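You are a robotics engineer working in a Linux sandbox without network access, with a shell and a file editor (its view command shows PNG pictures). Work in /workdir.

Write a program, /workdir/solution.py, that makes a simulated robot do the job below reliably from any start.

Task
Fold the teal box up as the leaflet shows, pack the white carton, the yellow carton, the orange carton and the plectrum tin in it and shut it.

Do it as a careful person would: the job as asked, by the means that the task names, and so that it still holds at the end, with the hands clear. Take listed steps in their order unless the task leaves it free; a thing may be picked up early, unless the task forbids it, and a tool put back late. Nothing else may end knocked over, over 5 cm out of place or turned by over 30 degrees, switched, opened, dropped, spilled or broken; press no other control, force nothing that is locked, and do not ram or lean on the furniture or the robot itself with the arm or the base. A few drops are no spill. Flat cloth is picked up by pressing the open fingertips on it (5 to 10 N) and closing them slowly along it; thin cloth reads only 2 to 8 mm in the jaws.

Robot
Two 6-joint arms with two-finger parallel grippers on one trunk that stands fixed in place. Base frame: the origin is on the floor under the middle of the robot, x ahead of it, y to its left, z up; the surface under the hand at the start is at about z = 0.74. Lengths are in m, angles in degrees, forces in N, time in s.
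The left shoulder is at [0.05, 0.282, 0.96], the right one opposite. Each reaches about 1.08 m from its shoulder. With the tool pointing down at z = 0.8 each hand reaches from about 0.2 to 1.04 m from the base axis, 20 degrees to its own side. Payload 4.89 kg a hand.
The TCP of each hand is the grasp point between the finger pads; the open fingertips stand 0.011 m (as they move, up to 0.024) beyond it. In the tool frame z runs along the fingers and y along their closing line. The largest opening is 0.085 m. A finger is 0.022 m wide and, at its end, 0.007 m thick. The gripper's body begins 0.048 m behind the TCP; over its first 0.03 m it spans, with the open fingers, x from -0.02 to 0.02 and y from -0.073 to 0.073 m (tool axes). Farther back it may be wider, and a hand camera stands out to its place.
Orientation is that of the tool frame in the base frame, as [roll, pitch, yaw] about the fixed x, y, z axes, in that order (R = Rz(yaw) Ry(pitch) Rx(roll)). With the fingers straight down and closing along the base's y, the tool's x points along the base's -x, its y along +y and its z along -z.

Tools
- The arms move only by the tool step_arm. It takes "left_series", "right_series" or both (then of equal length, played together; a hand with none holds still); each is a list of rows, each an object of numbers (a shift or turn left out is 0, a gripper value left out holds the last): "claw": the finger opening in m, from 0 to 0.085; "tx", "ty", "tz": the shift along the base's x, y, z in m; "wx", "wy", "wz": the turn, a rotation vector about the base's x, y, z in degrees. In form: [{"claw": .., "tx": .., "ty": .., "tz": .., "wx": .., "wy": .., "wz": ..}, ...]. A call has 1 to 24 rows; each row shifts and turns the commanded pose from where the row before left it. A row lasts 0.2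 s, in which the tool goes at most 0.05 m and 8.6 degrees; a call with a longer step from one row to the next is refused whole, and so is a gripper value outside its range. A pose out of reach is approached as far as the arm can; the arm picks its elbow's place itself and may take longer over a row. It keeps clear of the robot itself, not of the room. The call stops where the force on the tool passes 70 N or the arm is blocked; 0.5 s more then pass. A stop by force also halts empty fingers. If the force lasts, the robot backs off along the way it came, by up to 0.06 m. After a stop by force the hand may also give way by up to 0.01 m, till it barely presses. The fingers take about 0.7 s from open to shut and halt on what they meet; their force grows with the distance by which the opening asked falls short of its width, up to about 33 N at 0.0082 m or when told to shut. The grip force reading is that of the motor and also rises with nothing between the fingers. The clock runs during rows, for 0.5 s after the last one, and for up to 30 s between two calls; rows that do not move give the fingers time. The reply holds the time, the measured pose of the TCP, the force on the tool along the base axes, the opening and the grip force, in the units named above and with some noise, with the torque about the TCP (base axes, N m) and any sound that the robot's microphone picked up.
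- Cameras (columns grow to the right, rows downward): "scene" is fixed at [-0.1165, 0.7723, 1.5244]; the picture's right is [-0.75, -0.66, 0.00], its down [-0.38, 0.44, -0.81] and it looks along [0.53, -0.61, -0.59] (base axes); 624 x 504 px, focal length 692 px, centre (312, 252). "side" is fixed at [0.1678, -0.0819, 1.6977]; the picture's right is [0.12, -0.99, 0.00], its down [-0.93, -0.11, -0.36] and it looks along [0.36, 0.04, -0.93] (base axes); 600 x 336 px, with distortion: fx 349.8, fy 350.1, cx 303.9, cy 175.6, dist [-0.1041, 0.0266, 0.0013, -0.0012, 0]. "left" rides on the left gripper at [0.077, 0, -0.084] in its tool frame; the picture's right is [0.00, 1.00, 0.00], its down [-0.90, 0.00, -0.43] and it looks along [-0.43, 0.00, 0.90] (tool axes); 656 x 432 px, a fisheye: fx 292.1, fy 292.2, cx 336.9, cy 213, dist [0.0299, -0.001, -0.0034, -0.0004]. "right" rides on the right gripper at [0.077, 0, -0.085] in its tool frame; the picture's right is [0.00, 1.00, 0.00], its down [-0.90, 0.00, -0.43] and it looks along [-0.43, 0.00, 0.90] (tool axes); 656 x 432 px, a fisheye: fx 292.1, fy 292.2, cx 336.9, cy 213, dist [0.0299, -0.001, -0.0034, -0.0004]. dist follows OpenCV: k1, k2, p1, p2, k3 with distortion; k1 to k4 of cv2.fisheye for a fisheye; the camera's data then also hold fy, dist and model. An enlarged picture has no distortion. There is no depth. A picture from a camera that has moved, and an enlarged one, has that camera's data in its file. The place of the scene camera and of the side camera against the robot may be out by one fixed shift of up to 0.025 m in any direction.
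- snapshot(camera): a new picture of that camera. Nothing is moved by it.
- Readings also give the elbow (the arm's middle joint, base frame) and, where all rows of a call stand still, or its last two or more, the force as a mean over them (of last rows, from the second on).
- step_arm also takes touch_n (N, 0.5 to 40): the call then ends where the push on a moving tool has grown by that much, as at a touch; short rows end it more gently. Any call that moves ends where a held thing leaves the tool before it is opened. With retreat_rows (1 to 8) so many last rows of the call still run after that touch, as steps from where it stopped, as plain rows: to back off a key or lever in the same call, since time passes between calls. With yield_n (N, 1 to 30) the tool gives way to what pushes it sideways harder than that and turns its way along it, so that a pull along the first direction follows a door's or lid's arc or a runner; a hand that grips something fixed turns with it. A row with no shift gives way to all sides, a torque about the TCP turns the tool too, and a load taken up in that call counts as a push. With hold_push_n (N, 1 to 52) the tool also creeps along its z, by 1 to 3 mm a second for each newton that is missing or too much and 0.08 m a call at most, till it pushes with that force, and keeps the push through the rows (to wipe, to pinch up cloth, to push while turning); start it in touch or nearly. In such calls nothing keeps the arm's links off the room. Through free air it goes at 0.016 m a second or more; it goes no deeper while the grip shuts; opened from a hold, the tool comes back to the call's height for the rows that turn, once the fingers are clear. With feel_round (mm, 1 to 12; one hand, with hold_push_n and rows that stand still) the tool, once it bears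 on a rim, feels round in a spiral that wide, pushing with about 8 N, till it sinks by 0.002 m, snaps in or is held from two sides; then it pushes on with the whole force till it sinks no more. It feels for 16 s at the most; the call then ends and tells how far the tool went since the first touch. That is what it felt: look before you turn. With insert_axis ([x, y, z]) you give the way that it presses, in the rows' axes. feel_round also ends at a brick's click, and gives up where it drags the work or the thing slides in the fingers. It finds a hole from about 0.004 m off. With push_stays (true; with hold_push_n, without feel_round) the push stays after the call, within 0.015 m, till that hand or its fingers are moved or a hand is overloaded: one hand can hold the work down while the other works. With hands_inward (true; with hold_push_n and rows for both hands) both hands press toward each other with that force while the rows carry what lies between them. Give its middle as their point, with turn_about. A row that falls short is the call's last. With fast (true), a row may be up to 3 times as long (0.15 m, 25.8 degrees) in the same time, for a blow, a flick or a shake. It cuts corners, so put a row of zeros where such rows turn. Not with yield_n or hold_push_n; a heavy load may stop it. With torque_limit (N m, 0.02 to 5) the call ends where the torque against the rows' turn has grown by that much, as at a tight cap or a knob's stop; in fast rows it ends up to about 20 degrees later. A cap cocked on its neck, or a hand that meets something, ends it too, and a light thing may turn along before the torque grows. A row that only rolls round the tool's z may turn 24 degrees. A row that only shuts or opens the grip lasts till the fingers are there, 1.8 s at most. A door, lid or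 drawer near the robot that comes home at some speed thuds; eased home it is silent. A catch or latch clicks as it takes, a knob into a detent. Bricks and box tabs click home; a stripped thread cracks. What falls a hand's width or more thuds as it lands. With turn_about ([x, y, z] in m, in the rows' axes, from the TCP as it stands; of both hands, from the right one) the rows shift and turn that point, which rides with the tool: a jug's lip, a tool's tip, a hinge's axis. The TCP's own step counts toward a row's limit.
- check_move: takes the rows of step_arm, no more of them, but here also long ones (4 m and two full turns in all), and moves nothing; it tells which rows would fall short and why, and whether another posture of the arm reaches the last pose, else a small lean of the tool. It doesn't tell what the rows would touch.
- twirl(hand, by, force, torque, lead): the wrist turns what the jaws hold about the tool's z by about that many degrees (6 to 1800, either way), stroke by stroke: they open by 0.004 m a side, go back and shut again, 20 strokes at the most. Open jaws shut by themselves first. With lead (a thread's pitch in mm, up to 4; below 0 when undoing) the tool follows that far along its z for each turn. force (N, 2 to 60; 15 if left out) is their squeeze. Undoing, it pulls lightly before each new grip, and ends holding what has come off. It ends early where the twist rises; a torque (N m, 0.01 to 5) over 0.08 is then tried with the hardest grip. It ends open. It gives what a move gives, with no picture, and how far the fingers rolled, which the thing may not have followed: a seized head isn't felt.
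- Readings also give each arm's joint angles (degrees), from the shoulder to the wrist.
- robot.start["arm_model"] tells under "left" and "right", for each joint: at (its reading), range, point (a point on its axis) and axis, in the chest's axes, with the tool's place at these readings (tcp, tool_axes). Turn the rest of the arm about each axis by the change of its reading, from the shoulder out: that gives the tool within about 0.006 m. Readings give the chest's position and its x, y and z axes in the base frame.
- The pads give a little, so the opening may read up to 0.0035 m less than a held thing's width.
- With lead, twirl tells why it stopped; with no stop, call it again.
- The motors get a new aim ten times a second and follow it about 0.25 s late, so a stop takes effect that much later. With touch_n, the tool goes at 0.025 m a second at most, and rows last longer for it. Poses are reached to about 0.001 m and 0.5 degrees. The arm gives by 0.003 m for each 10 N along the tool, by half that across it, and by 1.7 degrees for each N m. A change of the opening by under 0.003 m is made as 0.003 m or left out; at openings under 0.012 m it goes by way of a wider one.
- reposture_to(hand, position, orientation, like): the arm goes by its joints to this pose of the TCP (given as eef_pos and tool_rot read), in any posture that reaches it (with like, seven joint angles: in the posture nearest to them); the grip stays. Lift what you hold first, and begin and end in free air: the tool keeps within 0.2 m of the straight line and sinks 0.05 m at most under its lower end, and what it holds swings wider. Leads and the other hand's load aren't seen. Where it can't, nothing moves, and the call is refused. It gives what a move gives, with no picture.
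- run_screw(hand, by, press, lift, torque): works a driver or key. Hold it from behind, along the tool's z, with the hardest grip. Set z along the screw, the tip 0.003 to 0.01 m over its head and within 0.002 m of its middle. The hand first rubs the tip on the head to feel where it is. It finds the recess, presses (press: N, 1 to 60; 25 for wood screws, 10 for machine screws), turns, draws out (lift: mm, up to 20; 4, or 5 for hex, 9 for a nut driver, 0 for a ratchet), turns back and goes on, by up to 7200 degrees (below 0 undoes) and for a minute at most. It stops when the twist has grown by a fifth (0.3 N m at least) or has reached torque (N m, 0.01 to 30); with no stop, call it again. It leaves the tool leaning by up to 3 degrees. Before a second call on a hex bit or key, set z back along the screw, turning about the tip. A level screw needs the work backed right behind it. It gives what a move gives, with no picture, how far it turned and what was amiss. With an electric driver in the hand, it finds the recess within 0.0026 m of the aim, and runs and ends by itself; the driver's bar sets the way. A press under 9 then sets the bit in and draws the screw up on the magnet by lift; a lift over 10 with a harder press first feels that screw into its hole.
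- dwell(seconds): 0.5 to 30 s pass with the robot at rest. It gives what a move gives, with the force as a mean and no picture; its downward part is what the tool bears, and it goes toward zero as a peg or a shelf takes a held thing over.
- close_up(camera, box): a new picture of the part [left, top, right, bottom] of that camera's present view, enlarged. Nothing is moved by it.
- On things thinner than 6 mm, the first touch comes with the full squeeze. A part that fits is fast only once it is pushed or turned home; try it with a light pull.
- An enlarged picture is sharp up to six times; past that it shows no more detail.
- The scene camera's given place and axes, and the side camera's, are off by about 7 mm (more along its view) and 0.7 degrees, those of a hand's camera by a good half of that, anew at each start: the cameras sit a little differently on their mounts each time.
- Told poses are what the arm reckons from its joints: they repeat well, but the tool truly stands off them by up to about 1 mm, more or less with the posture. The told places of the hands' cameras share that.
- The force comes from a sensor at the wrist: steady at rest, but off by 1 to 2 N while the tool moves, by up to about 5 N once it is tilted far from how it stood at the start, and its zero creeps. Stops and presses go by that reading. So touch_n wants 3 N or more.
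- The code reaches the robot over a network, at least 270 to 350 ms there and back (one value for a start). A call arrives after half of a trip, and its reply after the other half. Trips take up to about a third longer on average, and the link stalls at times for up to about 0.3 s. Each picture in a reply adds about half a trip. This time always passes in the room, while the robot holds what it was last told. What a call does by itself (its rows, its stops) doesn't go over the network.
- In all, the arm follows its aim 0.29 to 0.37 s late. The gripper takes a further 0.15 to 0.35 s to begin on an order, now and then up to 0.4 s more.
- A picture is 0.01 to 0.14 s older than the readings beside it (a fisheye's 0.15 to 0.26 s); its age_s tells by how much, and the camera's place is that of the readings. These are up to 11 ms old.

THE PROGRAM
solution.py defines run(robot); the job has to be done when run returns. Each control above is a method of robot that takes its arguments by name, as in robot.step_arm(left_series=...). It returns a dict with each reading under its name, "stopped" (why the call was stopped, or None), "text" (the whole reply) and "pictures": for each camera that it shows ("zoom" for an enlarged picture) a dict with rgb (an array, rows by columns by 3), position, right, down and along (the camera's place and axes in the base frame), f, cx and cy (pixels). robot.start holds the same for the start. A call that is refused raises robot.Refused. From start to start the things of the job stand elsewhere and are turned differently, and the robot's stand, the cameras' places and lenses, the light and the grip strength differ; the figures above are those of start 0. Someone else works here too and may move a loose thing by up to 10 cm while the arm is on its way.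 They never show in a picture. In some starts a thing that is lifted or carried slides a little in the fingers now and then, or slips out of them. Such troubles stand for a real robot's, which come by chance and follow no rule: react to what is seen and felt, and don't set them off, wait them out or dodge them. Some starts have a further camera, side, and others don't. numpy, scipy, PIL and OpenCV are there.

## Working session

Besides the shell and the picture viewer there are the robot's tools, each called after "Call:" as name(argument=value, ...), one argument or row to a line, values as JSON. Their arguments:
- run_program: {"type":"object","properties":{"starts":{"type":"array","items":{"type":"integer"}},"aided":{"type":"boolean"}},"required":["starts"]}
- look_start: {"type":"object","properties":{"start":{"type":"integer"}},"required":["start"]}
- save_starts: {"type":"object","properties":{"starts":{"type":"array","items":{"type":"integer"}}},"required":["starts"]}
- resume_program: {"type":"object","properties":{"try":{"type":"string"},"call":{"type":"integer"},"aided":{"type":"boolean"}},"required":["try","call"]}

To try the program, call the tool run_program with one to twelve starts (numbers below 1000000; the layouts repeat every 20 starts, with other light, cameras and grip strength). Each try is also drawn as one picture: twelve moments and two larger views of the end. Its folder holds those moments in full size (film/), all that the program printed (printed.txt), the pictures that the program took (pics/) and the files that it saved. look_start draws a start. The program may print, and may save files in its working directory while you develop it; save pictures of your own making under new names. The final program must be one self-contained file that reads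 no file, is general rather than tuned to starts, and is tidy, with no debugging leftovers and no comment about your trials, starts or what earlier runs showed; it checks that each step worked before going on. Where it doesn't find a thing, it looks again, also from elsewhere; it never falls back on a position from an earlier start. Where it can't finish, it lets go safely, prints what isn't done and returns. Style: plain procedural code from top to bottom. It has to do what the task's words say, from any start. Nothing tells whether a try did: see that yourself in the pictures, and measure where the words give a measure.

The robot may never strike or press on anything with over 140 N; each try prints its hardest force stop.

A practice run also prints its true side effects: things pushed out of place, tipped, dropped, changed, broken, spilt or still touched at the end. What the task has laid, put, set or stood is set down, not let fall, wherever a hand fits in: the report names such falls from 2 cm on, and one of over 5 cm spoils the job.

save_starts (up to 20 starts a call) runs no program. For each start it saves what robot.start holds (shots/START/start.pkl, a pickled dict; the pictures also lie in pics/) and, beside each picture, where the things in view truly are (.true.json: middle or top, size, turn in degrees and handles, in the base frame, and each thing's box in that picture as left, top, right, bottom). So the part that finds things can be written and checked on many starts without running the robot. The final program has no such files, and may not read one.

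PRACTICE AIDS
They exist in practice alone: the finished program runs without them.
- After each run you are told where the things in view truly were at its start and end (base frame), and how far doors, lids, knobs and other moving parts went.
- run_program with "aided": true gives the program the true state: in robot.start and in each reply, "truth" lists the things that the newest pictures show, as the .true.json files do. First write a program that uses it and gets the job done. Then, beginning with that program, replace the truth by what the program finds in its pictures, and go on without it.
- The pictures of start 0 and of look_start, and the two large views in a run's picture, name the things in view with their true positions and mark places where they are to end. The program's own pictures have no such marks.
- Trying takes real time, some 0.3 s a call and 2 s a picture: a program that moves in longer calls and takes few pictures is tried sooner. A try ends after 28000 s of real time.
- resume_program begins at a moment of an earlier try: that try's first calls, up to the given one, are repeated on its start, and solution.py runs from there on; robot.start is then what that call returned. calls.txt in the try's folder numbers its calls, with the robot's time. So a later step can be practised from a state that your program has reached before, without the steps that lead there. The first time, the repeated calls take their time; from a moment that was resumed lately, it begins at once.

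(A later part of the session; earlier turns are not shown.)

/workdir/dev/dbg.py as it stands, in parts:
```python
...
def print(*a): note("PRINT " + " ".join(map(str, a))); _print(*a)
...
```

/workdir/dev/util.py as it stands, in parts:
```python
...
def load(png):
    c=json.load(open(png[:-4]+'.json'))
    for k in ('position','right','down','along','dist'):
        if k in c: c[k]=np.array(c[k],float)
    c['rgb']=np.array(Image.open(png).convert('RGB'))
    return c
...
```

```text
start 63: the program ran to its end; ended at 872 s after 355 calls; force stops 0; side effects: none; picture: runs/063_start63/film.png
truly, at the start (base frame, m): teal box middle [0.603, 0.083, 0.741], turned -94.0 degrees; white carton middle [0.519, 0.364, 0.75], turned -87.0 degrees; teal box inside top [0.605, 0.083, 0.743], turned -94.0 degrees; yellow carton middle [0.656, 0.376, 0.75], turned 119.0 degrees; orange carton middle [0.687, -0.219, 0.75], turned 174.0 degrees; plectrum tin middle [0.506, -0.174, 0.748], turned 116.0 degrees; teal box left front ear middle [0.527, 0.203, 0.741], turned to -0.0 degrees (shut 90.0, open 0.0); teal box left side middle [0.612, 0.197, 0.741], turned to 0.0 degrees (shut 90.0, open 0.0); teal box right back ear middle [0.675, -0.036, 0.741], turned to 0.0 degrees (shut 90.0, open 0.0); teal box wall top middle [0.496, 0.091, 0.741], turned to -0.0 degrees (shut 90.0, open 0.0); teal box inner wall middle [0.47, 0.093, 0.741], turned to -0.0 degrees (shut 90.0, open 0.0); teal box front wall middle [0.521, 0.089, 0.741], turned to -0.0 degrees (shut 90.0, open 0.0); teal box right lid wing middle [0.756, -0.032, 0.741], turned to 0.0 degrees (shut 90.0, open 0.0); teal box right side middle [0.594, -0.031, 0.741], turned to 0.0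 degrees (shut 90.0, open 0.0); teal box left back ear middle [0.692, 0.191, 0.741], turned to 0.0 degrees (shut 90.0, open 0.0); teal box right front ear middle [0.51, -0.024, 0.741], turned to -0.0 degrees (shut 90.0, open 0.0)
truly, at the end (base frame, m): teal box middle [0.496, 0.032, 0.741], turned -92.0 degrees; white carton middle [0.501, 0.058, 0.753], turned -2.0 degrees; teal box inside top [0.497, 0.032, 0.743], turned -92.0 degrees; yellow carton middle [0.5, 0.09, 0.753], turned 178.0 degrees; orange carton middle [0.497, 0.026, 0.753], turned 178.0 degrees; plectrum tin middle [0.495, -0.019, 0.751], turned -156.0 degrees; teal box right lid wing middle [0.498, -0.056, 0.769], turned to 89.0 degrees (shut 90.0, open 0.0); teal box right side middle [0.493, -0.059, 0.764], turned to 90.8 degrees (shut 90.0, open 0.0); teal box left lid wing middle [0.503, 0.118, 0.769], turned to 90.7 degrees (shut 90.0, open 0.0); teal box left side middle [0.498, 0.123, 0.764], turned to 90.9 degrees (shut 90.0, open 0.0); teal box left front ear middle [0.442, 0.096, 0.764], turned to 89.6 degrees (shut 90.0, open 0.0); teal box right front ear middle [0.438, -0.029, 0.764], turned to 89.6 degrees (shut 90.0, open 0.0); teal box right back ear middle [0.55, -0.035, 0.764], turned to 89.4 degrees (shut 90.0, open 0.0); teal box left back ear middle [0.553, 0.096, 0.763], turned to 89.4 degrees (shut 90.0, open 0.0); teal box wall top middle [0.44, 0.033, 0.787], turned to 80.5 degrees (shut 90.0, open 0.0); teal box lid middle [0.503, 0.032, 0.786], turned to 93.5 degrees (shut 90.0, open 0.0)
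truly, parts that move: teal box left front ear turns from 90 (shut) to 0 (open) degrees: -0 at the start, -76.8 to 152.4 on the way, 89.6 at the end; teal box left side turns from 90 (shut) to 0 (open) degrees: 0 at the start, 0 to 160.2 on the way, 90.9 at the end; teal box right back ear turns from 90 (shut) to 0 (open) degrees: 0 at the start, -76.1 to 148.2 on the way, 89.4 at the end; teal box wall top turns from 90 (shut) to 0 (open) degrees: -0 at the start, -0 to 97 on the way, 80.5 at the end; teal box inner wall turns from 90 (shut) to 0 (open) degrees: -0 at the start, -0.1 to 108.7 on the way, 98.5 at the end; teal box front wall turns from 90 (shut) to 0 (open) degrees: -0 at the start, -0.1 to 90.6 on the way, 89.4 at the end; teal box right lid wing turns from 90 (shut) to 0 (open) degrees: 0 at the start, 0 to 164.6 on the way, 89 at the end; teal box right side turns from 90 (shut) to 0 (open) degrees: 0 at the start, 0 to 160.1 on the way, 90.8 at the end
Trying again to pack the white carton: it slipped out of the fingers
Trying again to pack the white carton: it slipped out of the fingers
The box is folded, packed and shut.

start 64: the program ran to its end; ended at 742 s after 320 calls; force stops 0; side effects: none; picture: runs/063_start64/film.png
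truly, at the start (base frame, m): teal box middle [0.502, 0.059, 0.741], turned -105.0 degrees; white carton middle [0.444, 0.294, 0.75], turned 86.0 degrees; teal box inside top [0.504, 0.058, 0.743], turned -105.0 degrees; yellow carton middle [0.547, 0.328, 0.75], turned 168.0 degrees; orange carton middle [0.523, -0.235, 0.75], turned 42.0 degrees; plectrum tin middle [0.432, -0.23, 0.748], turned 75.0 degrees; teal box right lid wing middle [0.63, -0.084, 0.741], turned to 0.0 degrees (shut 90.0, open 0.0); teal box right back ear middle [0.55, -0.073, 0.741], turned to 0.0 degrees (shut 90.0, open 0.0); teal box right side middle [0.472, -0.051, 0.741], turned to 0.0 degrees (shut 90.0, open 0.0); teal box lid middle [0.655, 0.017, 0.741], turned to -0.0 degrees (shut 90.0, open 0.0); teal box back wall middle [0.581, 0.037, 0.741], turned to -0.0 degrees (shut 90.0, open 0.0); teal box lid flap middle [0.724, -0.003, 0.741], turned to 0.0 degrees (shut 90.0, open 0.0); teal box right front ear middle [0.391, -0.029, 0.741], turned to -0.0 degrees (shut 90.0, open 0.0); teal box front wall middle [0.424, 0.08, 0.741], turned to -0.0 degrees (shut 90.0, open 0.0); teal box left lid wing middle [0.685, 0.116, 0.741], turned to 0.0 degrees (shut 90.0, open 0.0); teal box left back ear middle [0.611, 0.147, 0.741], turned to 0.0 degrees (shut 90.0, open 0.0)
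truly, at the end (base frame, m): teal box middle [0.5, -0.001, 0.741], turned -90.0 degrees; white carton middle [0.498, 0.027, 0.753], turned 1.0 degrees; teal box inside top [0.502, -0.001, 0.743], turned -90.0 degrees; yellow carton middle [0.499, 0.059, 0.753], turned -179.0 degrees; orange carton middle [0.501, -0.005, 0.753], turned 1.0 degrees; plectrum tin middle [0.502, -0.052, 0.751], turned 165.0 degrees; teal box right lid wing middle [0.505, -0.088, 0.769], turned to 89.0 degrees (shut 90.0, open 0.0); teal box right side middle [0.5, -0.092, 0.764], turned to 90.5 degrees (shut 90.0, open 0.0); teal box left lid wing middle [0.505, 0.087, 0.769], turned to 88.3 degrees (shut 90.0, open 0.0); teal box left side middle [0.501, 0.091, 0.764], turned to 90.7 degrees (shut 90.0, open 0.0); teal box right front ear middle [0.444, -0.063, 0.764], turned to 89.6 degrees (shut 90.0, open 0.0); teal box left front ear middle [0.445, 0.062, 0.764], turned to 89.6 degrees (shut 90.0, open 0.0); teal box right back ear middle [0.556, -0.067, 0.764], turned to 89.4 degrees (shut 90.0, open 0.0); teal box left back ear middle [0.557, 0.065, 0.764], turned to 89.4 degrees (shut 90.0, open 0.0); teal box wall top middle [0.444, 0.0, 0.787], turned to 80.2 degrees (shut 90.0, open 0.0); teal box lid middle [0.508, -0.001, 0.786], turned to 93.7 degrees (shut 90.0, open 0.0)
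truly, parts that move: teal box right lid wing turns from 90 (shut) to 0 (open) degrees: 0 at the start, 0 to 164.2 on the way, 89 at the end; teal box right back ear turns from 90 (shut) to 0 (open) degrees: 0 at the start, -76.3 to 148.1 on the way, 89.4 at the end; teal box right side turns from 90 (shut) to 0 (open) degrees: 0 at the start, 0 to 160.1 on the way, 90.5 at the end; teal box lid turns from 90 (shut) to 0 (open) degrees: -0 at the start, -4.4 to 93.7 on the way, 93.7 at the end; teal box back wall turns from 90 (shut) to 0 (open) degrees: -0 at the start, -0.1 to 87.2 on the way, 87.2 at the end; teal box lid flap turns from 90 (shut) to 0 (open) degrees: 0 at the start, 0 to 98.9 on the way, 85.9 at the end; teal box right front ear turns from 90 (shut) to 0 (open) degrees: -0 at the start, -76.3 to 152.4 on the way, 89.6 at the end; teal box front wall turns from 90 (shut) to 0 (open) degrees: -0 at the start, -0.1 to 90.6 on the way, 89.4 at the end
The box is folded, packed and shut.

start 65: the program ran to its end; ended at 810 s after 351 calls; force stops 0; side effects: none; picture: runs/063_start65/film.png
truly, at the start (base frame, m): teal box middle [0.49, 0.043, 0.741], turned 97.0 degrees; white carton middle [0.367, 0.375, 0.75], turned -44.0 degrees; teal box inside top [0.488, 0.042, 0.743], turned 97.0 degrees; yellow carton middle [0.475, 0.318, 0.75], turned -32.0 degrees; orange carton middle [0.476, -0.152, 0.75], turned -92.0 degrees; plectrum tin middle [0.379, -0.2, 0.748], turned -135.0 degrees; teal box left side middle [0.505, -0.071, 0.741], turned to 0.0 degrees (shut 90.0, open 0.0); teal box left front ear middle [0.588, -0.06, 0.741], turned to -0.0 degrees (shut 90.0, open 0.0); teal box right front ear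 middle [0.559, 0.166, 0.741], turned to -0.0 degrees (shut 90.0, open 0.0); teal box left back ear middle [0.424, -0.081, 0.741], turned to 0.0 degrees (shut 90.0, open 0.0); teal box right side middle [0.475, 0.156, 0.741], turned to 0.0 degrees (shut 90.0, open 0.0); teal box front wall middle [0.571, 0.053, 0.741], turned to -0.0 degrees (shut 90.0, open 0.0); teal box wall top middle [0.597, 0.056, 0.741], turned to -0.0 degrees (shut 90.0, open 0.0); teal box inner wall middle [0.622, 0.06, 0.741], turned to -0.0 degrees (shut 90.0, open 0.0); teal box back wall middle [0.409, 0.032, 0.741], turned to -0.0 degrees (shut 90.0, open 0.0); teal box left lid wing middle [0.344, -0.081, 0.741], turned to 0.0 degrees (shut 90.0, open 0.0)
truly, at the end (base frame, m): teal box middle [0.494, 0.019, 0.741], turned -90.0 degrees; white carton middle [0.494, 0.046, 0.753], turned 0.0 degrees; teal box inside top [0.495, 0.019, 0.743], turned -90.0 degrees; yellow carton middle [0.495, 0.078, 0.753], turned 0.0 degrees; orange carton middle [0.493, 0.014, 0.753], turned 0.0 degrees; plectrum tin middle [0.494, -0.033, 0.751], turned -46.0 degrees; teal box right lid wing middle [0.498, -0.068, 0.769], turned to 89.9 degrees (shut 90.0, open 0.0); teal box right side middle [0.493, -0.072, 0.764], turned to 90.6 degrees (shut 90.0, open 0.0); teal box left lid wing middle [0.499, 0.106, 0.769], turned to 90.1 degrees (shut 90.0, open 0.0); teal box left side middle [0.494, 0.11, 0.764], turned to 90.9 degrees (shut 90.0, open 0.0); teal box right front ear middle [0.437, -0.043, 0.764], turned to 89.6 degrees (shut 90.0, open 0.0); teal box left front ear middle [0.438, 0.082, 0.764], turned to 89.6 degrees (shut 90.0, open 0.0); teal box right back ear middle [0.549, -0.047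, 0.764], turned to 89.4 degrees (shut 90.0, open 0.0); teal box left back ear middle [0.55, 0.085, 0.763], turned to 89.4 degrees (shut 90.0, open 0.0); teal box wall top middle [0.438, 0.02, 0.787], turned to 79.3 degrees (shut 90.0, open 0.0); teal box lid middle [0.501, 0.019, 0.785], turned to 93.9 degrees (shut 90.0, open 0.0)
truly, parts that move: teal box left side turns from 90 (shut) to 0 (open) degrees: 0 at the start, 0 to 160.4 on the way, 90.9 at the end; teal box left front ear turns from 90 (shut) to 0 (open) degrees: -0 at the start, -77.3 to 152.8 on the way, 89.6 at the end; teal box right front ear turns from 90 (shut) to 0 (open) degrees: -0 at the start, -77.6 to 152.4 on the way, 89.6 at the end; teal box left back ear turns from 90 (shut) to 0 (open) degrees: 0 at the start, -77.2 to 149.7 on the way, 89.4 at the end; teal box right side turns from 90 (shut) to 0 (open) degrees: 0 at the start, 0 to 160.5 on the way, 90.6 at the end; teal box front wall turns from 90 (shut) to 0 (open) degrees: -0 at the start, -0.1 to 90.6 on the way, 89.5 at the end; teal box wall top turns from 90 (shut) to 0 (open) degrees: -0 at the start, -0 to 86.4 on the way, 79.3 at the end; teal box inner wall turns from 90 (shut) to 0 (open) degrees: -0 at the start, -0.2 to 105.3 on the way, 99.7 at the end
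The box is folded, packed and shut.

start 66: the program ran to its end; ended at 757 s after 308 calls; force stops 0; side effects: none; picture: runs/063_start66/film.png
truly, at the start (base frame, m): teal box middle [0.529, 0.036, 0.741], turned -114.0 degrees; white carton middle [0.509, 0.276, 0.75], turned -61.0 degrees; teal box inside top [0.531, 0.036, 0.743], turned -114.0 degrees; yellow carton middle [0.621, 0.341, 0.75], turned -172.0 degrees; orange carton middle [0.644, -0.306, 0.75], turned 162.0 degrees; plectrum tin middle [0.523, -0.203, 0.748], turned 17.0 degrees; teal box right lid wing middle [0.635, -0.123, 0.741], turned to 0.0 degrees (shut 90.0, open 0.0); teal box left side middle [0.575, 0.141, 0.741], turned to 0.0 degrees (shut 90.0, open 0.0); teal box right back ear middle [0.558, -0.101, 0.741], turned to 0.0 degrees (shut 90.0, open 0.0); teal box left back ear middle [0.649, 0.108, 0.741], turned to 0.0 degrees (shut 90.0, open 0.0); teal box left front ear middle [0.498, 0.174, 0.741], turned to -0.0 degrees (shut 90.0, open 0.0); teal box lid flap middle [0.74, -0.056, 0.741], turned to 0.0 degrees (shut 90.0, open 0.0); teal box lid middle [0.674, -0.027, 0.741], turned to -0.0 degrees (shut 90.0, open 0.0); teal box left lid wing middle [0.718, 0.066, 0.741], turned to 0.0 degrees (shut 90.0, open 0.0); teal box right side middle [0.483, -0.068, 0.741], turned to 0.0 degrees (shut 90.0, open 0.0); teal box back wall middle [0.604, 0.003, 0.741], turned to -0.0 degrees (shut 90.0, open 0.0)
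truly, at the end (base frame, m): teal box middle [0.494, 0.004, 0.741], turned -92.0 degrees; white carton middle [0.495, 0.032, 0.753], turned -3.0 degrees; teal box inside top [0.496, 0.004, 0.743], turned -92.0 degrees; yellow carton middle [0.498, 0.064, 0.753], turned 177.0 degrees; orange carton middle [0.494, 0.0, 0.753], turned 177.0 degrees; plectrum tin middle [0.494, -0.048, 0.751], turned 103.0 degrees; teal box right lid wing middle [0.495, -0.084, 0.769], turned to 88.7 degrees (shut 90.0, open 0.0); teal box right side middle [0.49, -0.087, 0.764], turned to 90.7 degrees (shut 90.0, open 0.0); teal box left side middle [0.498, 0.095, 0.764], turned to 90.8 degrees (shut 90.0, open 0.0); teal box left lid wing middle [0.502, 0.09, 0.769], turned to 91.1 degrees (shut 90.0, open 0.0); teal box left front ear middle [0.441, 0.069, 0.764], turned to 89.6 degrees (shut 90.0, open 0.0); teal box right front ear middle [0.435, -0.056, 0.764], turned to 89.6 degrees (shut 90.0, open 0.0); teal box right back ear middle [0.547, -0.064, 0.764], turned to 89.4 degrees (shut 90.0, open 0.0); teal box left back ear middle [0.553, 0.067, 0.764], turned to 89.4 degrees (shut 90.0, open 0.0); teal box wall top middle [0.438, 0.006, 0.787], turned to 81.7 degrees (shut 90.0, open 0.0); teal box lid middle [0.501, 0.004, 0.785], turned to 93.9 degrees (shut 90.0, open 0.0)
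truly, parts that move: teal box right lid wing turns from 90 (shut) to 0 (open) degrees: 0 at the start, 0 to 164.4 on the way, 88.7 at the end; teal box left side turns from 90 (shut) to 0 (open) degrees: 0 at the start, 0 to 160.5 on the way, 90.8 at the end; teal box right back ear turns from 90 (shut) to 0 (open) degrees: 0 at the start, -76.7 to 148.5 on the way, 89.4 at the end; teal box left back ear turns from 90 (shut) to 0 (open) degrees: 0 at the start, -77.4 to 148.6 on the way, 89.4 at the end; teal box left front ear turns from 90 (shut) to 0 (open) degrees: -0 at the start, -77.5 to 152.5 on the way, 89.6 at the end; teal box lid flap turns from 90 (shut) to 0 (open) degrees: 0 at the start, 0 to 97.2 on the way, 85.7 at the end; teal box lid turns from 90 (shut) to 0 (open) degrees: -0 at the start, -0.8 to 93.9 on the way, 93.9 at the end; teal box left lid wing turns from 90 (shut) to 0 (open) degrees: 0 at the start, 0 to 167.8 on the way, 91.1 at the end
The box is folded, packed and shut.

start 67: the program ran to its end; ended at 848 s after 349 calls; force stops 0; side effects: none; picture: runs/063_start67/film.png
truly, at the start (base frame, m): teal box middle [0.499, -0.093, 0.742], turned 179.0 degrees; white carton middle [0.475, 0.219, 0.75], turned -84.0 degrees; teal box inside top [0.499, -0.095, 0.743], turned 179.0 degrees; yellow carton middle [0.599, 0.226, 0.75], turned 169.0 degrees; orange carton middle [0.632, -0.393, 0.75], turned -110.0 degrees; plectrum tin middle [0.544, -0.368, 0.748], turned -138.0 degrees; teal box lid flap middle [0.493, -0.323, 0.741], turned to 0.0 degrees (shut 90.0, open 0.0); teal box left lid wing middle [0.598, -0.257, 0.742], turned to 0.0 degrees (shut 90.0, open 0.0); teal box lid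 middle [0.495, -0.251, 0.742], turned to -0.0 degrees (shut 90.0, open 0.0); teal box left back ear middle [0.611, -0.177, 0.742], turned to 0.0 degrees (shut 90.0, open 0.0); teal box inner wall middle [0.502, 0.04, 0.742], turned to 0.0 degrees (shut 90.0, open 0.0); teal box left front ear middle [0.615, -0.012, 0.742], turned to -0.0 degrees (shut 90.0, open 0.0); teal box wall top middle [0.502, 0.015, 0.742], turned to 0.0 degrees (shut 90.0, open 0.0); teal box back wall middle [0.497, -0.175, 0.742], turned to 0.0 degrees (shut 90.0, open 0.0); teal box right lid wing middle [0.391, -0.251, 0.742], turned to 0.0 degrees (shut 90.0, open 0.0); teal box front wall middle [0.501, -0.011, 0.742], turned to -0.0 degrees (shut 90.0, open 0.0)
truly, at the end (base frame, m): teal box middle [0.496, -0.037, 0.741], turned -92.0 degrees; white carton middle [0.5, -0.011, 0.753], turned -3.0 degrees; teal box inside top [0.497, -0.037, 0.743], turned -92.0 degrees; yellow carton middle [0.497, 0.021, 0.753], turned 177.0 degrees; orange carton middle [0.495, -0.043, 0.753], turned 177.0 degrees; plectrum tin middle [0.496, -0.089, 0.751], turned -51.0 degrees; teal box right lid wing middle [0.497, -0.125, 0.769], turned to 89.1 degrees (shut 90.0, open 0.0); teal box right side middle [0.492, -0.128, 0.764], turned to 90.9 degrees (shut 90.0, open 0.0); teal box left lid wing middle [0.504, 0.05, 0.769], turned to 88.9 degrees (shut 90.0, open 0.0); teal box left side middle [0.499, 0.054, 0.764], turned to 90.4 degrees (shut 90.0, open 0.0); teal box left front ear middle [0.442, 0.028, 0.764], turned to 89.6 degrees (shut 90.0, open 0.0); teal box right front ear middle [0.437, -0.097, 0.764], turned to 89.6 degrees (shut 90.0, open 0.0); teal box right back ear middle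 [0.549, -0.105, 0.764], turned to 89.4 degrees (shut 90.0, open 0.0); teal box left back ear middle [0.554, 0.027, 0.764], turned to 89.4 degrees (shut 90.0, open 0.0); teal box lid middle [0.503, -0.037, 0.786], turned to 93.6 degrees (shut 90.0, open 0.0); teal box wall top middle [0.44, -0.035, 0.787], turned to 80.9 degrees (shut 90.0, open 0.0)
truly, parts that move: teal box lid flap turns from 90 (shut) to 0 (open) degrees: 0 at the start, 0 to 97.7 on the way, 86 at the end; teal box left lid wing turns from 90 (shut) to 0 (open) degrees: 0 at the start, 0 to 164.2 on the way, 88.9 at the end; teal box lid turns from 90 (shut) to 0 (open) degrees: -0 at the start, -0 to 93.6 on the way, 93.6 at the end; teal box left back ear turns from 90 (shut) to 0 (open) degrees: 0 at the start, -76.4 to 147.6 on the way, 89.4 at the end; teal box inner wall turns from 90 (shut) to 0 (open) degrees: 0 at the start, -0.2 to 108.8 on the way, 98.1 at the end; teal box left front ear turns from 90 (shut) to 0 (open) degrees: -0 at the start, -76.5 to 152.9 on the way, 89.6 at the end; teal box wall top turns from 90 (shut) to 0 (open) degrees: 0 at the start, 0 to 98.2 on the way, 80.9 at the end; teal box back wall turns from 90 (shut) to 0 (open) degrees: 0 at the start, -0.1 to 87.2 on the way, 87.2 at the end
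Trying again to pack the yellow carton: it slipped out of the fingers
The box is folded, packed and shut.

start 68: the program ran to its end; ended at 748 s after 310 calls; force stops 0; side effects: none; picture: runs/063_start68/film.png
truly, at the start (base frame, m): teal box middle [0.53, 0.013, 0.741], turned -104.0 degrees; white carton middle [0.408, 0.192, 0.75], turned 57.0 degrees; teal box inside top [0.532, 0.013, 0.743], turned -104.0 degrees; yellow carton middle [0.551, 0.219, 0.75], turned -113.0 degrees; orange carton middle [0.584, -0.352, 0.75], turned -102.0 degrees; plectrum tin middle [0.42, -0.318, 0.748], turned -52.0 degrees; teal box left side middle [0.557, 0.124, 0.741], turned to 0.0 degrees (shut 90.0, open 0.0); teal box left back ear middle [0.636, 0.105, 0.741], turned to 0.0 degrees (shut 90.0, open 0.0); teal box left front ear middle [0.475, 0.144, 0.741], turned to -0.0 degrees (shut 90.0, open 0.0); teal box left lid wing middle [0.711, 0.076, 0.741], turned to 0.0 degrees (shut 90.0, open 0.0); teal box back wall middle [0.61, -0.006, 0.741], turned to -0.0 degrees (shut 90.0, open 0.0); teal box front wall middle [0.451, 0.032, 0.741], turned to -0.0 degrees (shut 90.0, open 0.0); teal box wall top middle [0.425, 0.038, 0.741], turned to -0.0 degrees (shut 90.0, open 0.0); teal box inner wall middle [0.401, 0.044, 0.741], turned to 0.0 degrees (shut 90.0, open 0.0); teal box lid middle [0.684, -0.024, 0.741], turned to -0.0 degrees (shut 90.0, open 0.0); teal box right back ear middle [0.582, -0.117, 0.741], turned to 0.0 degrees (shut 90.0, open 0.0)
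truly, at the end (base frame, m): teal box middle [0.496, -0.027, 0.741], turned -91.0 degrees; white carton middle [0.497, 0.001, 0.753], turned -2.0 degrees; teal box inside top [0.497, -0.027, 0.743], turned -91.0 degrees; yellow carton middle [0.498, 0.032, 0.753], turned 178.0 degrees; orange carton middle [0.495, -0.031, 0.753], turned 178.0 degrees; plectrum tin middle [0.496, -0.078, 0.751], turned 37.0 degrees; teal box right lid wing middle [0.498, -0.114, 0.769], turned to 89.2 degrees (shut 90.0, open 0.0); teal box right side middle [0.493, -0.118, 0.764], turned to 90.8 degrees (shut 90.0, open 0.0); teal box left lid wing middle [0.503, 0.06, 0.769], turned to 88.8 degrees (shut 90.0, open 0.0); teal box left side middle [0.498, 0.064, 0.764], turned to 90.9 degrees (shut 90.0, open 0.0); teal box right front ear middle [0.438, -0.088, 0.764], turned to 89.6 degrees (shut 90.0, open 0.0); teal box left front ear middle [0.441, 0.037, 0.764], turned to 89.6 degrees (shut 90.0, open 0.0); teal box right back ear middle [0.55, -0.094, 0.764], turned to 89.4 degrees (shut 90.0, open 0.0); teal box left back ear middle [0.553, 0.037, 0.763], turned to 89.4 degrees (shut 90.0, open 0.0); teal box lid middle [0.503, -0.027, 0.786], turned to 93.8 degrees (shut 90.0, open 0.0); teal box wall top middle [0.44, -0.026, 0.787], turned to 81.7 degrees (shut 90.0, open 0.0)
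truly, parts that move: teal box left side turns from 90 (shut) to 0 (open) degrees: 0 at the start, 0 to 160.3 on the way, 90.9 at the end; teal box left back ear turns from 90 (shut) to 0 (open) degrees: 0 at the start, -76.8 to 149.5 on the way, 89.4 at the end; teal box left front ear turns from 90 (shut) to 0 (open) degrees: -0 at the start, -76.9 to 152.6 on the way, 89.6 at the end; teal box left lid wing turns from 90 (shut) to 0 (open) degrees: 0 at the start, 0 to 163.8 on the way, 88.8 at the end; teal box back wall turns from 90 (shut) to 0 (open) degrees: -0 at the start, -0.1 to 87.2 on the way, 87.2 at the end; teal box front wall turns from 90 (shut) to 0 (open) degrees: -0 at the start, -0.1 to 90.6 on the way, 89.4 at the end; teal box wall top turns from 90 (shut) to 0 (open) degrees: -0 at the start, -0 to 96.8 on the way, 81.7 at the end; teal box inner wall turns from 90 (shut) to 0 (open) degrees: 0 at the start, -0.1 to 101 on the way, 97.3 at the end
The box is folded, packed and shut.

start 69: the program ran to its end; ended at 792 s after 337 calls; force stops 0; side effects: none; picture: runs/063_start69/film.png
truly, at the start (base frame, m): teal box middle [0.431, -0.026, 0.741], turned -85.0 degrees; white carton middle [0.368, 0.28, 0.75], turned 137.0 degrees; teal box inside top [0.432, -0.026, 0.743], turned -85.0 degrees; yellow carton middle [0.538, 0.244, 0.75], turned 40.0 degrees; orange carton middle [0.467, -0.221, 0.75], turned -105.0 degrees; plectrum tin middle [0.362, -0.277, 0.748], turned 58.0 degrees; teal box left lid wing middle [0.583, 0.09, 0.741], turned to 0.0 degrees (shut 90.0, open 0.0); teal box left back ear middle [0.502, 0.094, 0.741], turned to 0.0 degrees (shut 90.0, open 0.0); teal box right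 back ear middle [0.52, -0.133, 0.741], turned to 0.0 degrees (shut 90.0, open 0.0); teal box right lid wing middle [0.599, -0.117, 0.741], turned to 0.0 degrees (shut 90.0, open 0.0); teal box right side middle [0.44, -0.14, 0.741], turned to 0.0 degrees (shut 90.0, open 0.0); teal box left side middle [0.421, 0.088, 0.741], turned to 0.0 degrees (shut 90.0, open 0.0); teal box lid middle [0.588, -0.014, 0.741], turned to -0.0 degrees (shut 90.0, open 0.0); teal box back wall middle [0.512, -0.02, 0.741], turned to -0.0 degrees (shut 90.0, open 0.0); teal box lid flap middle [0.66, -0.008, 0.741], turned to 0.0 degrees (shut 90.0, open 0.0); teal box right front ear middle [0.356, -0.147, 0.741], turned to -0.0 degrees (shut 90.0, open 0.0)
truly, at the end (base frame, m): teal box middle [0.489, 0.003, 0.741], turned -90.0 degrees; white carton middle [0.486, 0.029, 0.753], turned 180.0 degrees; teal box inside top [0.491, 0.003, 0.743], turned -90.0 degrees; yellow carton middle [0.488, 0.061, 0.753], turned 0.0 degrees; orange carton middle [0.49, -0.003, 0.753], turned 180.0 degrees; plectrum tin middle [0.491, -0.049, 0.751], turned 147.0 degrees; teal box right side middle [0.489, -0.089, 0.764], turned to 90.5 degrees (shut 90.0, open 0.0); teal box right lid wing middle [0.494, -0.084, 0.769], turned to 90.3 degrees (shut 90.0, open 0.0); teal box left side middle [0.489, 0.094, 0.764], turned to 90.8 degrees (shut 90.0, open 0.0); teal box left lid wing middle [0.494, 0.089, 0.769], turned to 90.4 degrees (shut 90.0, open 0.0); teal box right front ear middle [0.433, -0.06, 0.764], turned to 89.6 degrees (shut 90.0, open 0.0); teal box left front ear middle [0.433, 0.065, 0.764], turned to 89.6 degrees (shut 90.0, open 0.0); teal box right back ear middle [0.545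, -0.063, 0.764], turned to 89.4 degrees (shut 90.0, open 0.0); teal box left back ear middle [0.545, 0.068, 0.764], turned to 89.4 degrees (shut 90.0, open 0.0); teal box wall top middle [0.433, 0.003, 0.787], turned to 82.6 degrees (shut 90.0, open 0.0); teal box lid middle [0.496, 0.003, 0.785], turned to 94.3 degrees (shut 90.0, open 0.0)
truly, parts that move: teal box left lid wing turns from 90 (shut) to 0 (open) degrees: 0 at the start, 0 to 166.2 on the way, 90.4 at the end; teal box left back ear turns from 90 (shut) to 0 (open) degrees: 0 at the start, -77.9 to 149.4 on the way, 89.4 at the end; teal box right back ear turns from 90 (shut) to 0 (open) degrees: 0 at the start, -77.1 to 148.6 on the way, 89.4 at the end; teal box right lid wing turns from 90 (shut) to 0 (open) degrees: 0 at the start, 0 to 166.7 on the way, 90.3 at the end; teal box right side turns from 90 (shut) to 0 (open) degrees: 0 at the start, 0 to 160.4 on the way, 90.5 at the end; teal box left side turns from 90 (shut) to 0 (open) degrees: 0 at the start, 0 to 160.6 on the way, 90.8 at the end; teal box lid turns from 90 (shut) to 0 (open) degrees: -0 at the start, -1.1 to 94.3 on the way, 94.3 at the end; teal box back wall turns from 90 (shut) to 0 (open) degrees: -0 at the start, -0.1 to 87.3 on the way, 87.3 at the end
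Trying again to fold the flap: the edge of the card got away
The box is folded, packed and shut.
```

```bash
cd /workdir && cp solution.py dev/v2/final_v2.py && ls runs/063_start62 runs/063_start62/film && ls runs/063_start62/pics | wc -l && python3 -c "
from PIL import Image
print(Image.open('runs/063_start62/film.png').size)"; grep -v "step_arm" runs/063_start62/calls.txt | sed -n 55,80p | cut -c1-150
```

```text
runs/063_start62:
calls.txt
film
film.png
pics
printed.txt
solution.py

runs/063_start62/film:
00_0s.png
01_40s.png
02_64s.png
03_104s.png
04_133s.png
05_196s.png
06_250s.png
07_359s.png
08_447s.png
09_619s.png
10_727s.png
11_824s.png
136
(1280, 1000)
285 709.8 s snapshot
291 721.5 s snapshot
294 727.9 s snapshot
299 738.6 s snapshot
302 743.7 s snapshot
304 748.7 s snapshot
315 773.2 s snapshot
317 776.0 s snapshot
320 782.0 s snapshot
332 818.4 s snapshot
```

View /workdir/runs/063_start62/film.png

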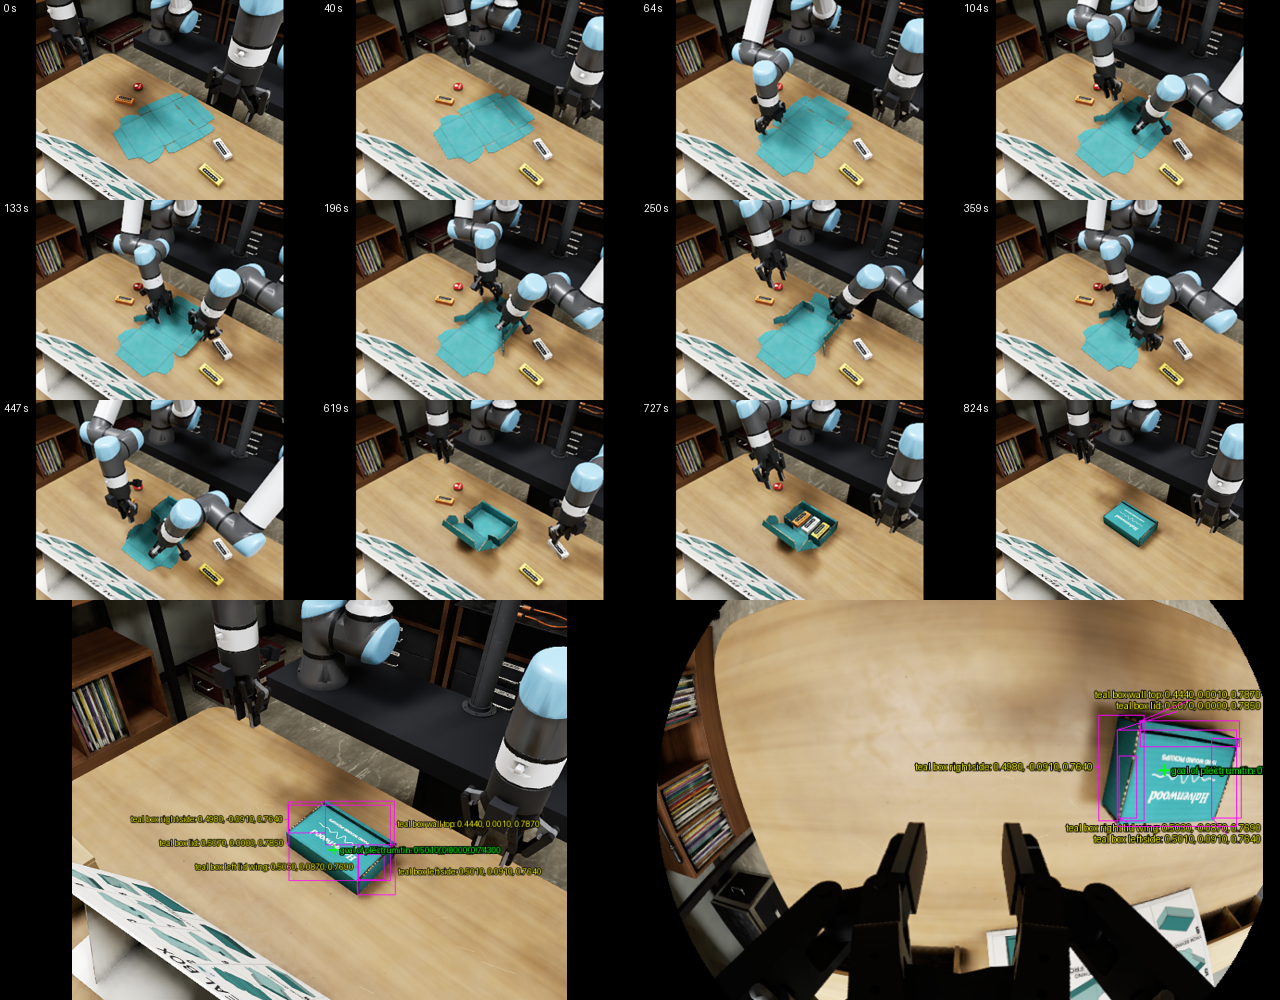

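```bash
cd /workdir && python3 - <<'E'
from PIL import Image
import glob
ims=[]
for s in range(60,70):
    f=sorted(glob.glob(f'runs/063_start{s}/pics/*_right.png'))[-1]
    ims.append(Image.open(f).convert('RGB').crop((130,0,530,280)).resize((300,210)))
m=Image.new('RGB',(1500,420))
for i,im in enumerate(ims): m.paste(im,(300*(i%5),210*(i//5)))
m.save('/tmp/m.png')
E
grep snapshot runs/063_start62/calls.txt | awk '$2>590 && $2<680'; ls runs/063_start62/pics | grep png | tail -28 | tr '\n' ' '
```

```text
236 597.3 s snapshot
239 603.7 s snapshot
242 610.2 s snapshot
244 616.9 s snapshot
250 630.4 s snapshot
256 642.3 s snapshot
259 648.7 s snapshot
262 656.8 s snapshot
268 671.0 s snapshot
248_left.png 257_right.png 261_right.png 271_right.png 274_left.png 276_left.png 281_right.png 284_left.png 287_left.png 289_left.png 296_left.png 302_left.png 305_left.png 309_left.png 315_left.png 321_left.png 325_right.png 327_right.png 333_right.png 339_right.png 343_right.png 348_right.png 351_right.png 353_right.png 365_right.png 367_right.png 370_right.png 383_right.png 
```

View /tmp/m.png

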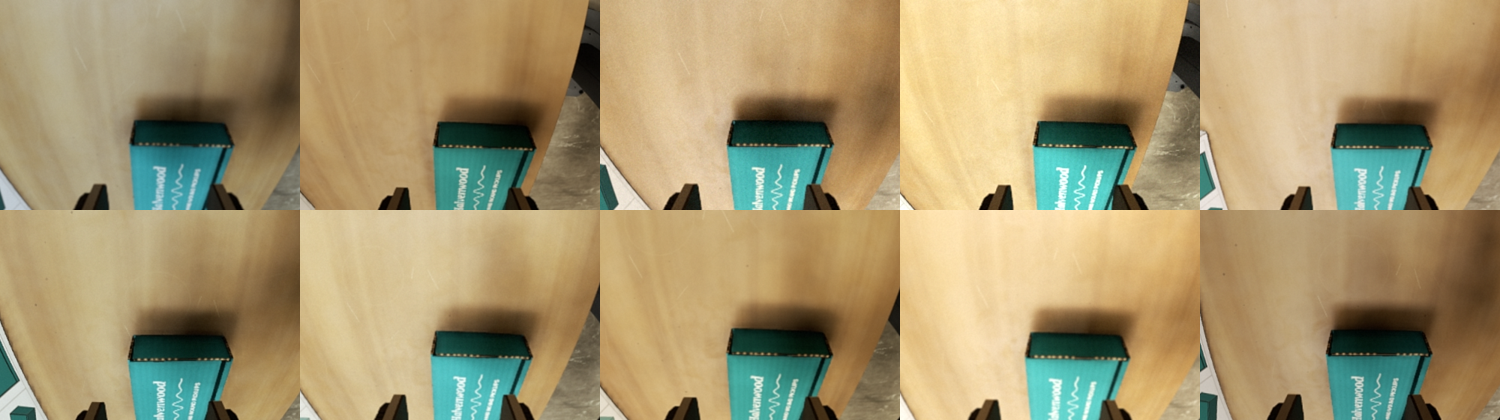

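```bash
cd /workdir && python3 - <<'E'
from PIL import Image
m=Image.new('RGB',(1312,864))
for i,n in enumerate(['276_left','281_right','284_left','289_left']): m.paste(Image.open(f'runs/063_start62/pics/{n}.png').convert('RGB'),(656*(i%2),432*(i//2)))
m.save('/tmp/m.png')
E
sed -n 225,246p runs/063_start62/calls.txt | cut -c1-170
```

```text
225 566.9 s step_arm
226 570.8 s step_arm
227 571.2 s snapshot
228 576.4 s step_arm
229 580.6 s step_arm
230 581.0 s snapshot
231 587.3 s step_arm
232 587.6 s snapshot
233 591.3 s step_arm
234 593.1 s step_arm
235 596.9 s step_arm
236 597.3 s snapshot
237 601.5 s step_arm
238 603.4 s step_arm
239 603.7 s snapshot
240 606.0 s step_arm
241 609.9 s step_arm
242 610.2 s snapshot
243 616.6 s step_arm
244 616.9 s snapshot
245 619.1 s step_arm
246 622.1 s step_arm
```

View /tmp/m.png

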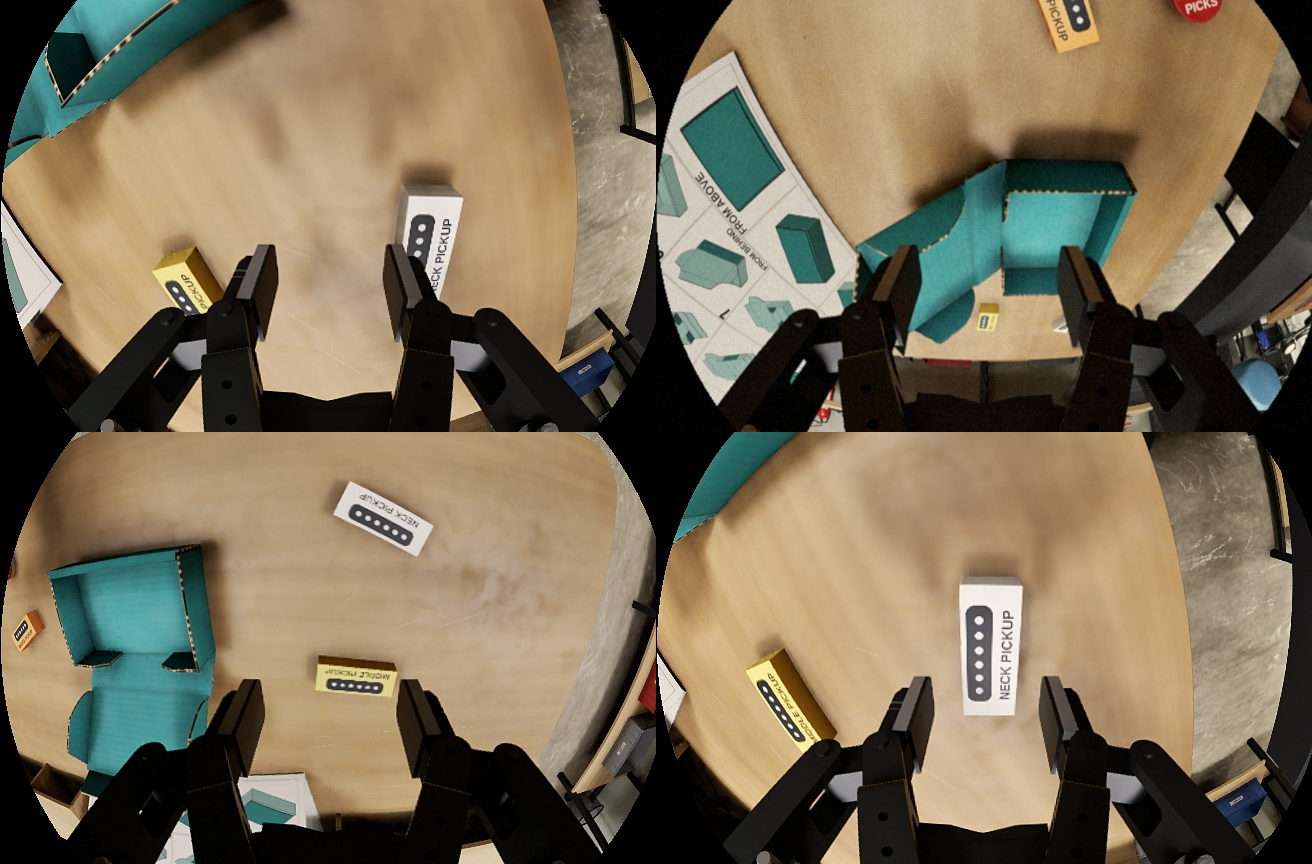

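```bash
cd /workdir && grep -l "slipped" runs/*/printed.txt | tr '\n' ' '; echo; for d in $(grep -l "slipped" runs/*/printed.txt | xargs -n1 dirname); do if [ -f $d/log.txt ]; then echo == $d; grep -B3 -A0 "PRINT.*slipped" $d/log.txt | cut -c1-230; fi; done | head -70
```

```text
runs/054_start1/printed.txt runs/054_start5/printed.txt runs/056_start5/printed.txt runs/059_start53/printed.txt runs/059_start54/printed.txt runs/059_start56/printed.txt runs/063_start63/printed.txt runs/063_start67/printed.txt 
== runs/054_start1
#224 t=542.0 pick_up<pack l [-270.8   11.8   54.7] err [-0.1 -0.1 -0.3] F [0.6 0.2 0.2] o 48.0 
#225 t=545.0 pick_up<pack l [-270.5   12.1    7.4] err [ 0.2  0.2 -0.6] F [0.3 0.3 0.1] o 48.0 
#226 t=546.6 pick_up<pack l [-270.5   11.8    7.2] err [ 0.2 -0.1 -0.8] F [ 0.4 -0.1  0.1] o 28.8 
PRINT Trying again to pack the white carton: it slipped out of the fingers
== runs/054_start5
#324 t=745.8 pick_up<pack r [294.9 -14.6   9.2] err [-0.4 -1.3  0.9] F [-0.2  0.2 -0.3] o 32.0 
#325 t=747.4 pick_up<pack r [295.  -14.3  39.1] err [-0.3 -1.   0.8] F [-0.1  0.1 -2.1] o 32.0 
#326 t=750.0 put_down<pack r [116.7  -1.5  65.3] err [0. 0. 0.] F [-0.3  0.2 -0.7] o 28.8 STOP stopped in row 9 (right hand): the held thing left the tool; the commanded pose is now the measured one 
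PRINT Trying again to pack the orange carton: it slipped out of the fingers
== runs/056_start5
#24 t=49.7 pick_up<move_aside r [-192.3   37.3    8.4] err [-0.2 -0.5  0.1] F [ 0.1 -0.2 -0.3] o 32.0 g 6 
#25 t=51.3 pick_up<move_aside r [-192.8   38.    38.5] err [-0.7  0.3  0.2] F [ 0.  -0.4 -1.6] o 32.0 g 6 
#26 t=53.9 put_down<move_aside r [-262.2   44.6   38.5] err [0. 0. 0.] F [-0.3 -0.5 -0.4] o 29.2 STOP stopped in row 8 (right hand): the held thing left the tool; the commanded pose is now the measured one 
PRINT Trying again to move the orange carton aside: it slipped out of the fingers
== runs/059_start53
#260 t=641.9 pick_up<pack l [-222.   -81.4    8.1] err [ 0.   0.4 -0.2] F [-0.2 -0.6  0.4] o 31.6 g 9 
#261 t=643.6 pick_up<pack l [-222.   -81.5   38.5] err [0.  0.3 0.2] F [ 0.1 -0.8 -0.9] o 31.6 g 10 
#262 t=645.3 put_down<pack l [-165.6   -1.2   39. ] err [0. 0. 0.] F [-0.3 -1.1 -0.1] o 29.2 STOP stopped in row 5 (left hand): the held thing left the tool; the commanded pose is now the measured one 
PRINT Trying again to pack the white carton: it slipped out of the fingers
== runs/059_start54
#25 t=47.5 pick_up<move_aside r [219.   31.6   4.8] err [-0.3  0.1  0.7] F [-0.7  0.1  0.4] o 64.7 
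#26 t=49.2 pick_up<move_aside r [219.1  31.7   4.3] err [-0.2  0.2 -0.1] F [-0.3  0.1 -0.2] o 47.6 g 5 
#27 t=51.1 pick_up<move_aside r [219.2  31.2  34.2] err [0. 0. 0.] F [-0.6  0.5 -0.4] o 44.5 STOP stopped in row 3 (right hand): the held thing left the tool; the commanded pose is now the measured one 
PRINT Trying again to move the plectrum tin aside: it slipped out of the fingers
== runs/059_start56
#258 t=625.6 pick_up<pack r [207.4 101.    7.9] err [ 0.   1.  -0.3] F [-0.2  0.7  0.2] o 31.6 g 9 
#259 t=627.2 pick_up<pack r [207.9 100.8  37.9] err [ 0.5  0.8 -0.3] F [ 0.4  0.9 -0.9] o 31.6 g 9 
#260 t=629.1 put_down<pack r [165.2   2.3  38.8] err [0. 0. 0.] F [0.3 1.3 0.2] o 28.9 STOP stopped in row 6 (right hand): the held thing left the tool; the commanded pose is now the measured one 
PRINT Trying again to pack the orange carton: it slipped out of the fingers
```

```bash
cd /workdir && python3 - <<'E'
from PIL import Image
import glob,json
for s in (63,67):
    fs=sorted(glob.glob(f'runs/063_start{s}/pics/*.png'))[-34:]
    print(s,[(f.split('/')[-1][:-4],round(json.load(open(f[:-4]+'.json'))['position'][2],2)) for f in fs])
E
```

```text
63 [('251_left', 0.97), ('257_right', 0.97), ('266_right', 0.97), ('270_left', 0.97), ('272_left', 0.9), ('274_left', 0.9), ('282_right', 0.97), ('286_left', 1.01), ('289_left', 0.97), ('291_left', 0.9), ('293_left', 0.9), ('302_right', 0.97), ('305_left', 1.01), ('308_left', 0.97), ('310_left', 0.9), ('317_left', 0.91), ('323_left', 0.92), ('326_left', 0.97), ('328_left', 0.9), ('330_left', 0.9), ('337_left', 0.91), ('343_left', 0.92), ('346_right', 0.97), ('348_right', 0.9), ('355_right', 0.91), ('361_right', 0.92), ('364_right', 0.97), ('369_right', 0.97), ('372_right', 0.97), ('374_right', 0.89), ('386_right', 0.92), ('388_right',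 0.97), ('391_right', 0.97), ('404_right', 0.97)]
67 [('226_right', 0.97), ('237_right', 0.97), ('239_right', 0.97), ('250_right', 0.97), ('255_left', 0.97), ('266_left', 0.97), ('272_right', 0.97), ('281_right', 0.97), ('285_left', 0.97), ('287_left', 0.9), ('289_left', 0.9), ('295_left', 0.91), ('302_left', 0.92), ('305_left', 0.97), ('307_left', 0.9), ('316_right', 0.97), ('319_left', 1.01), ('322_left', 0.97), ('324_left', 0.9), ('330_left', 0.91), ('337_left', 0.92), ('340_right', 0.97), ('342_right', 0.9), ('344_right', 0.9), ('350_right', 0.91), ('357_right', 0.92), ('360_right', 0.97), ('365_right', 0.97), ('368_right', 0.97), ('370_right', 0.89), ('382_right', 0.92), ('384_right', 0.97), ('387_right', 0.97), ('400_right', 0.97)]
```

```bash
cd /workdir && python3 - <<'E'
from PIL import Image
import json
m=Image.new('RGB',(1476,324))
for i,f in enumerate(['63/pics/286_left','63/pics/305_left','67/pics/319_left']):
    m.paste(Image.open(f'runs/063_start{f}.png').convert('RGB').resize((492,324)),(492*i,0)); print(f,json.load(open(f'runs/063_start{f}.json'))['position'])
m.save('/tmp/m.png')
E
cat dev/e4.py | head -40; grep -c . runs/059_start55/log.txt; grep "^==" runs/059_start55/log.txt | tr '\n' ';'; grep "^==" runs/059_start57/log.txt | tr '\n' ';'
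```

```text
63/pics/286_left [0.4721, 0.3629, 1.0124]
63/pics/305_left [0.4744, 0.3624, 1.0127]
67/pics/319_left [0.552, 0.2268, 1.0129]


def roll_front():
    S["holding"].clear()
    S["box"].update(x=571.6, y=4.0, yaw=-89.1)
    S["aim"] = {h: measured(h) + (0,) for h in HANDS}
    S["changed"] = ["front", "inner"]
    if gap("left") > 13 and HELP:
        go("right", straddle("right", -24, 70, slack=5), slowly(8, straddle("right", -24, 12, slack=5)), straddle("right", -33, 12), still=2)
        squeeze("right")
        set_jaws("right", 40)
        go("right", risen("right", 70), over_ledge(70), step=20)
    locked = 6 < gap("left") < 13 and lock_front()
    set_jaws("left", 85)
    go("left", risen("left"), step=10)
    stand_aside("right")
    retire("left")
    if locked:
        S["box"].update({name: 90 for name in PANELS if "side" in name or "front" in name}, inner=90)
        S["changed"] = []
    sight_box("left")
HELP = False
345
== 1 find the blank and the things to pack;== 2 move the orange carton aside;== 3 move the plectrum tin aside;== 4 fold the right side;== 5 fold the left side;== 6 fold the left front ear;== 7 fold the right front ear;== 8 crease the inner wall;== 9 raise the front wall;== 10 roll the front wall;== 11 fold the left back ear;== 12 fold the right back ear;== 13 fold the right wing;== 14 fold the flap;== 15 fold the left wing;== 16 raise the back wall;== 17 pack the white carton;== 18 pack the yellow carton;== 19 pack the orange carton;== 20 push the cartons together;== 21 pack the plectrum tin;== 22 shut the lid;== 1 find the blank and the things to pack;== 2 fold the right side;== 3 fold the left side;== 4 fold the left front ear;== 5 fold the right front ear;== 6 crease the inner wall;== 7 raise the front wall;== 8 roll the front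 wall;== 9 fold the left back ear;== 10 fold the right back ear;== 11 fold the right wing;== 12 fold the flap;== 13 fold the left wing;== 14 raise the back wall;== 15 pack the white carton;== 16 pack the yellow carton;== 17 pack the orange carton;== 18 push the cartons together;== 19 pack the plectrum tin;== 20 shut the lid;
```

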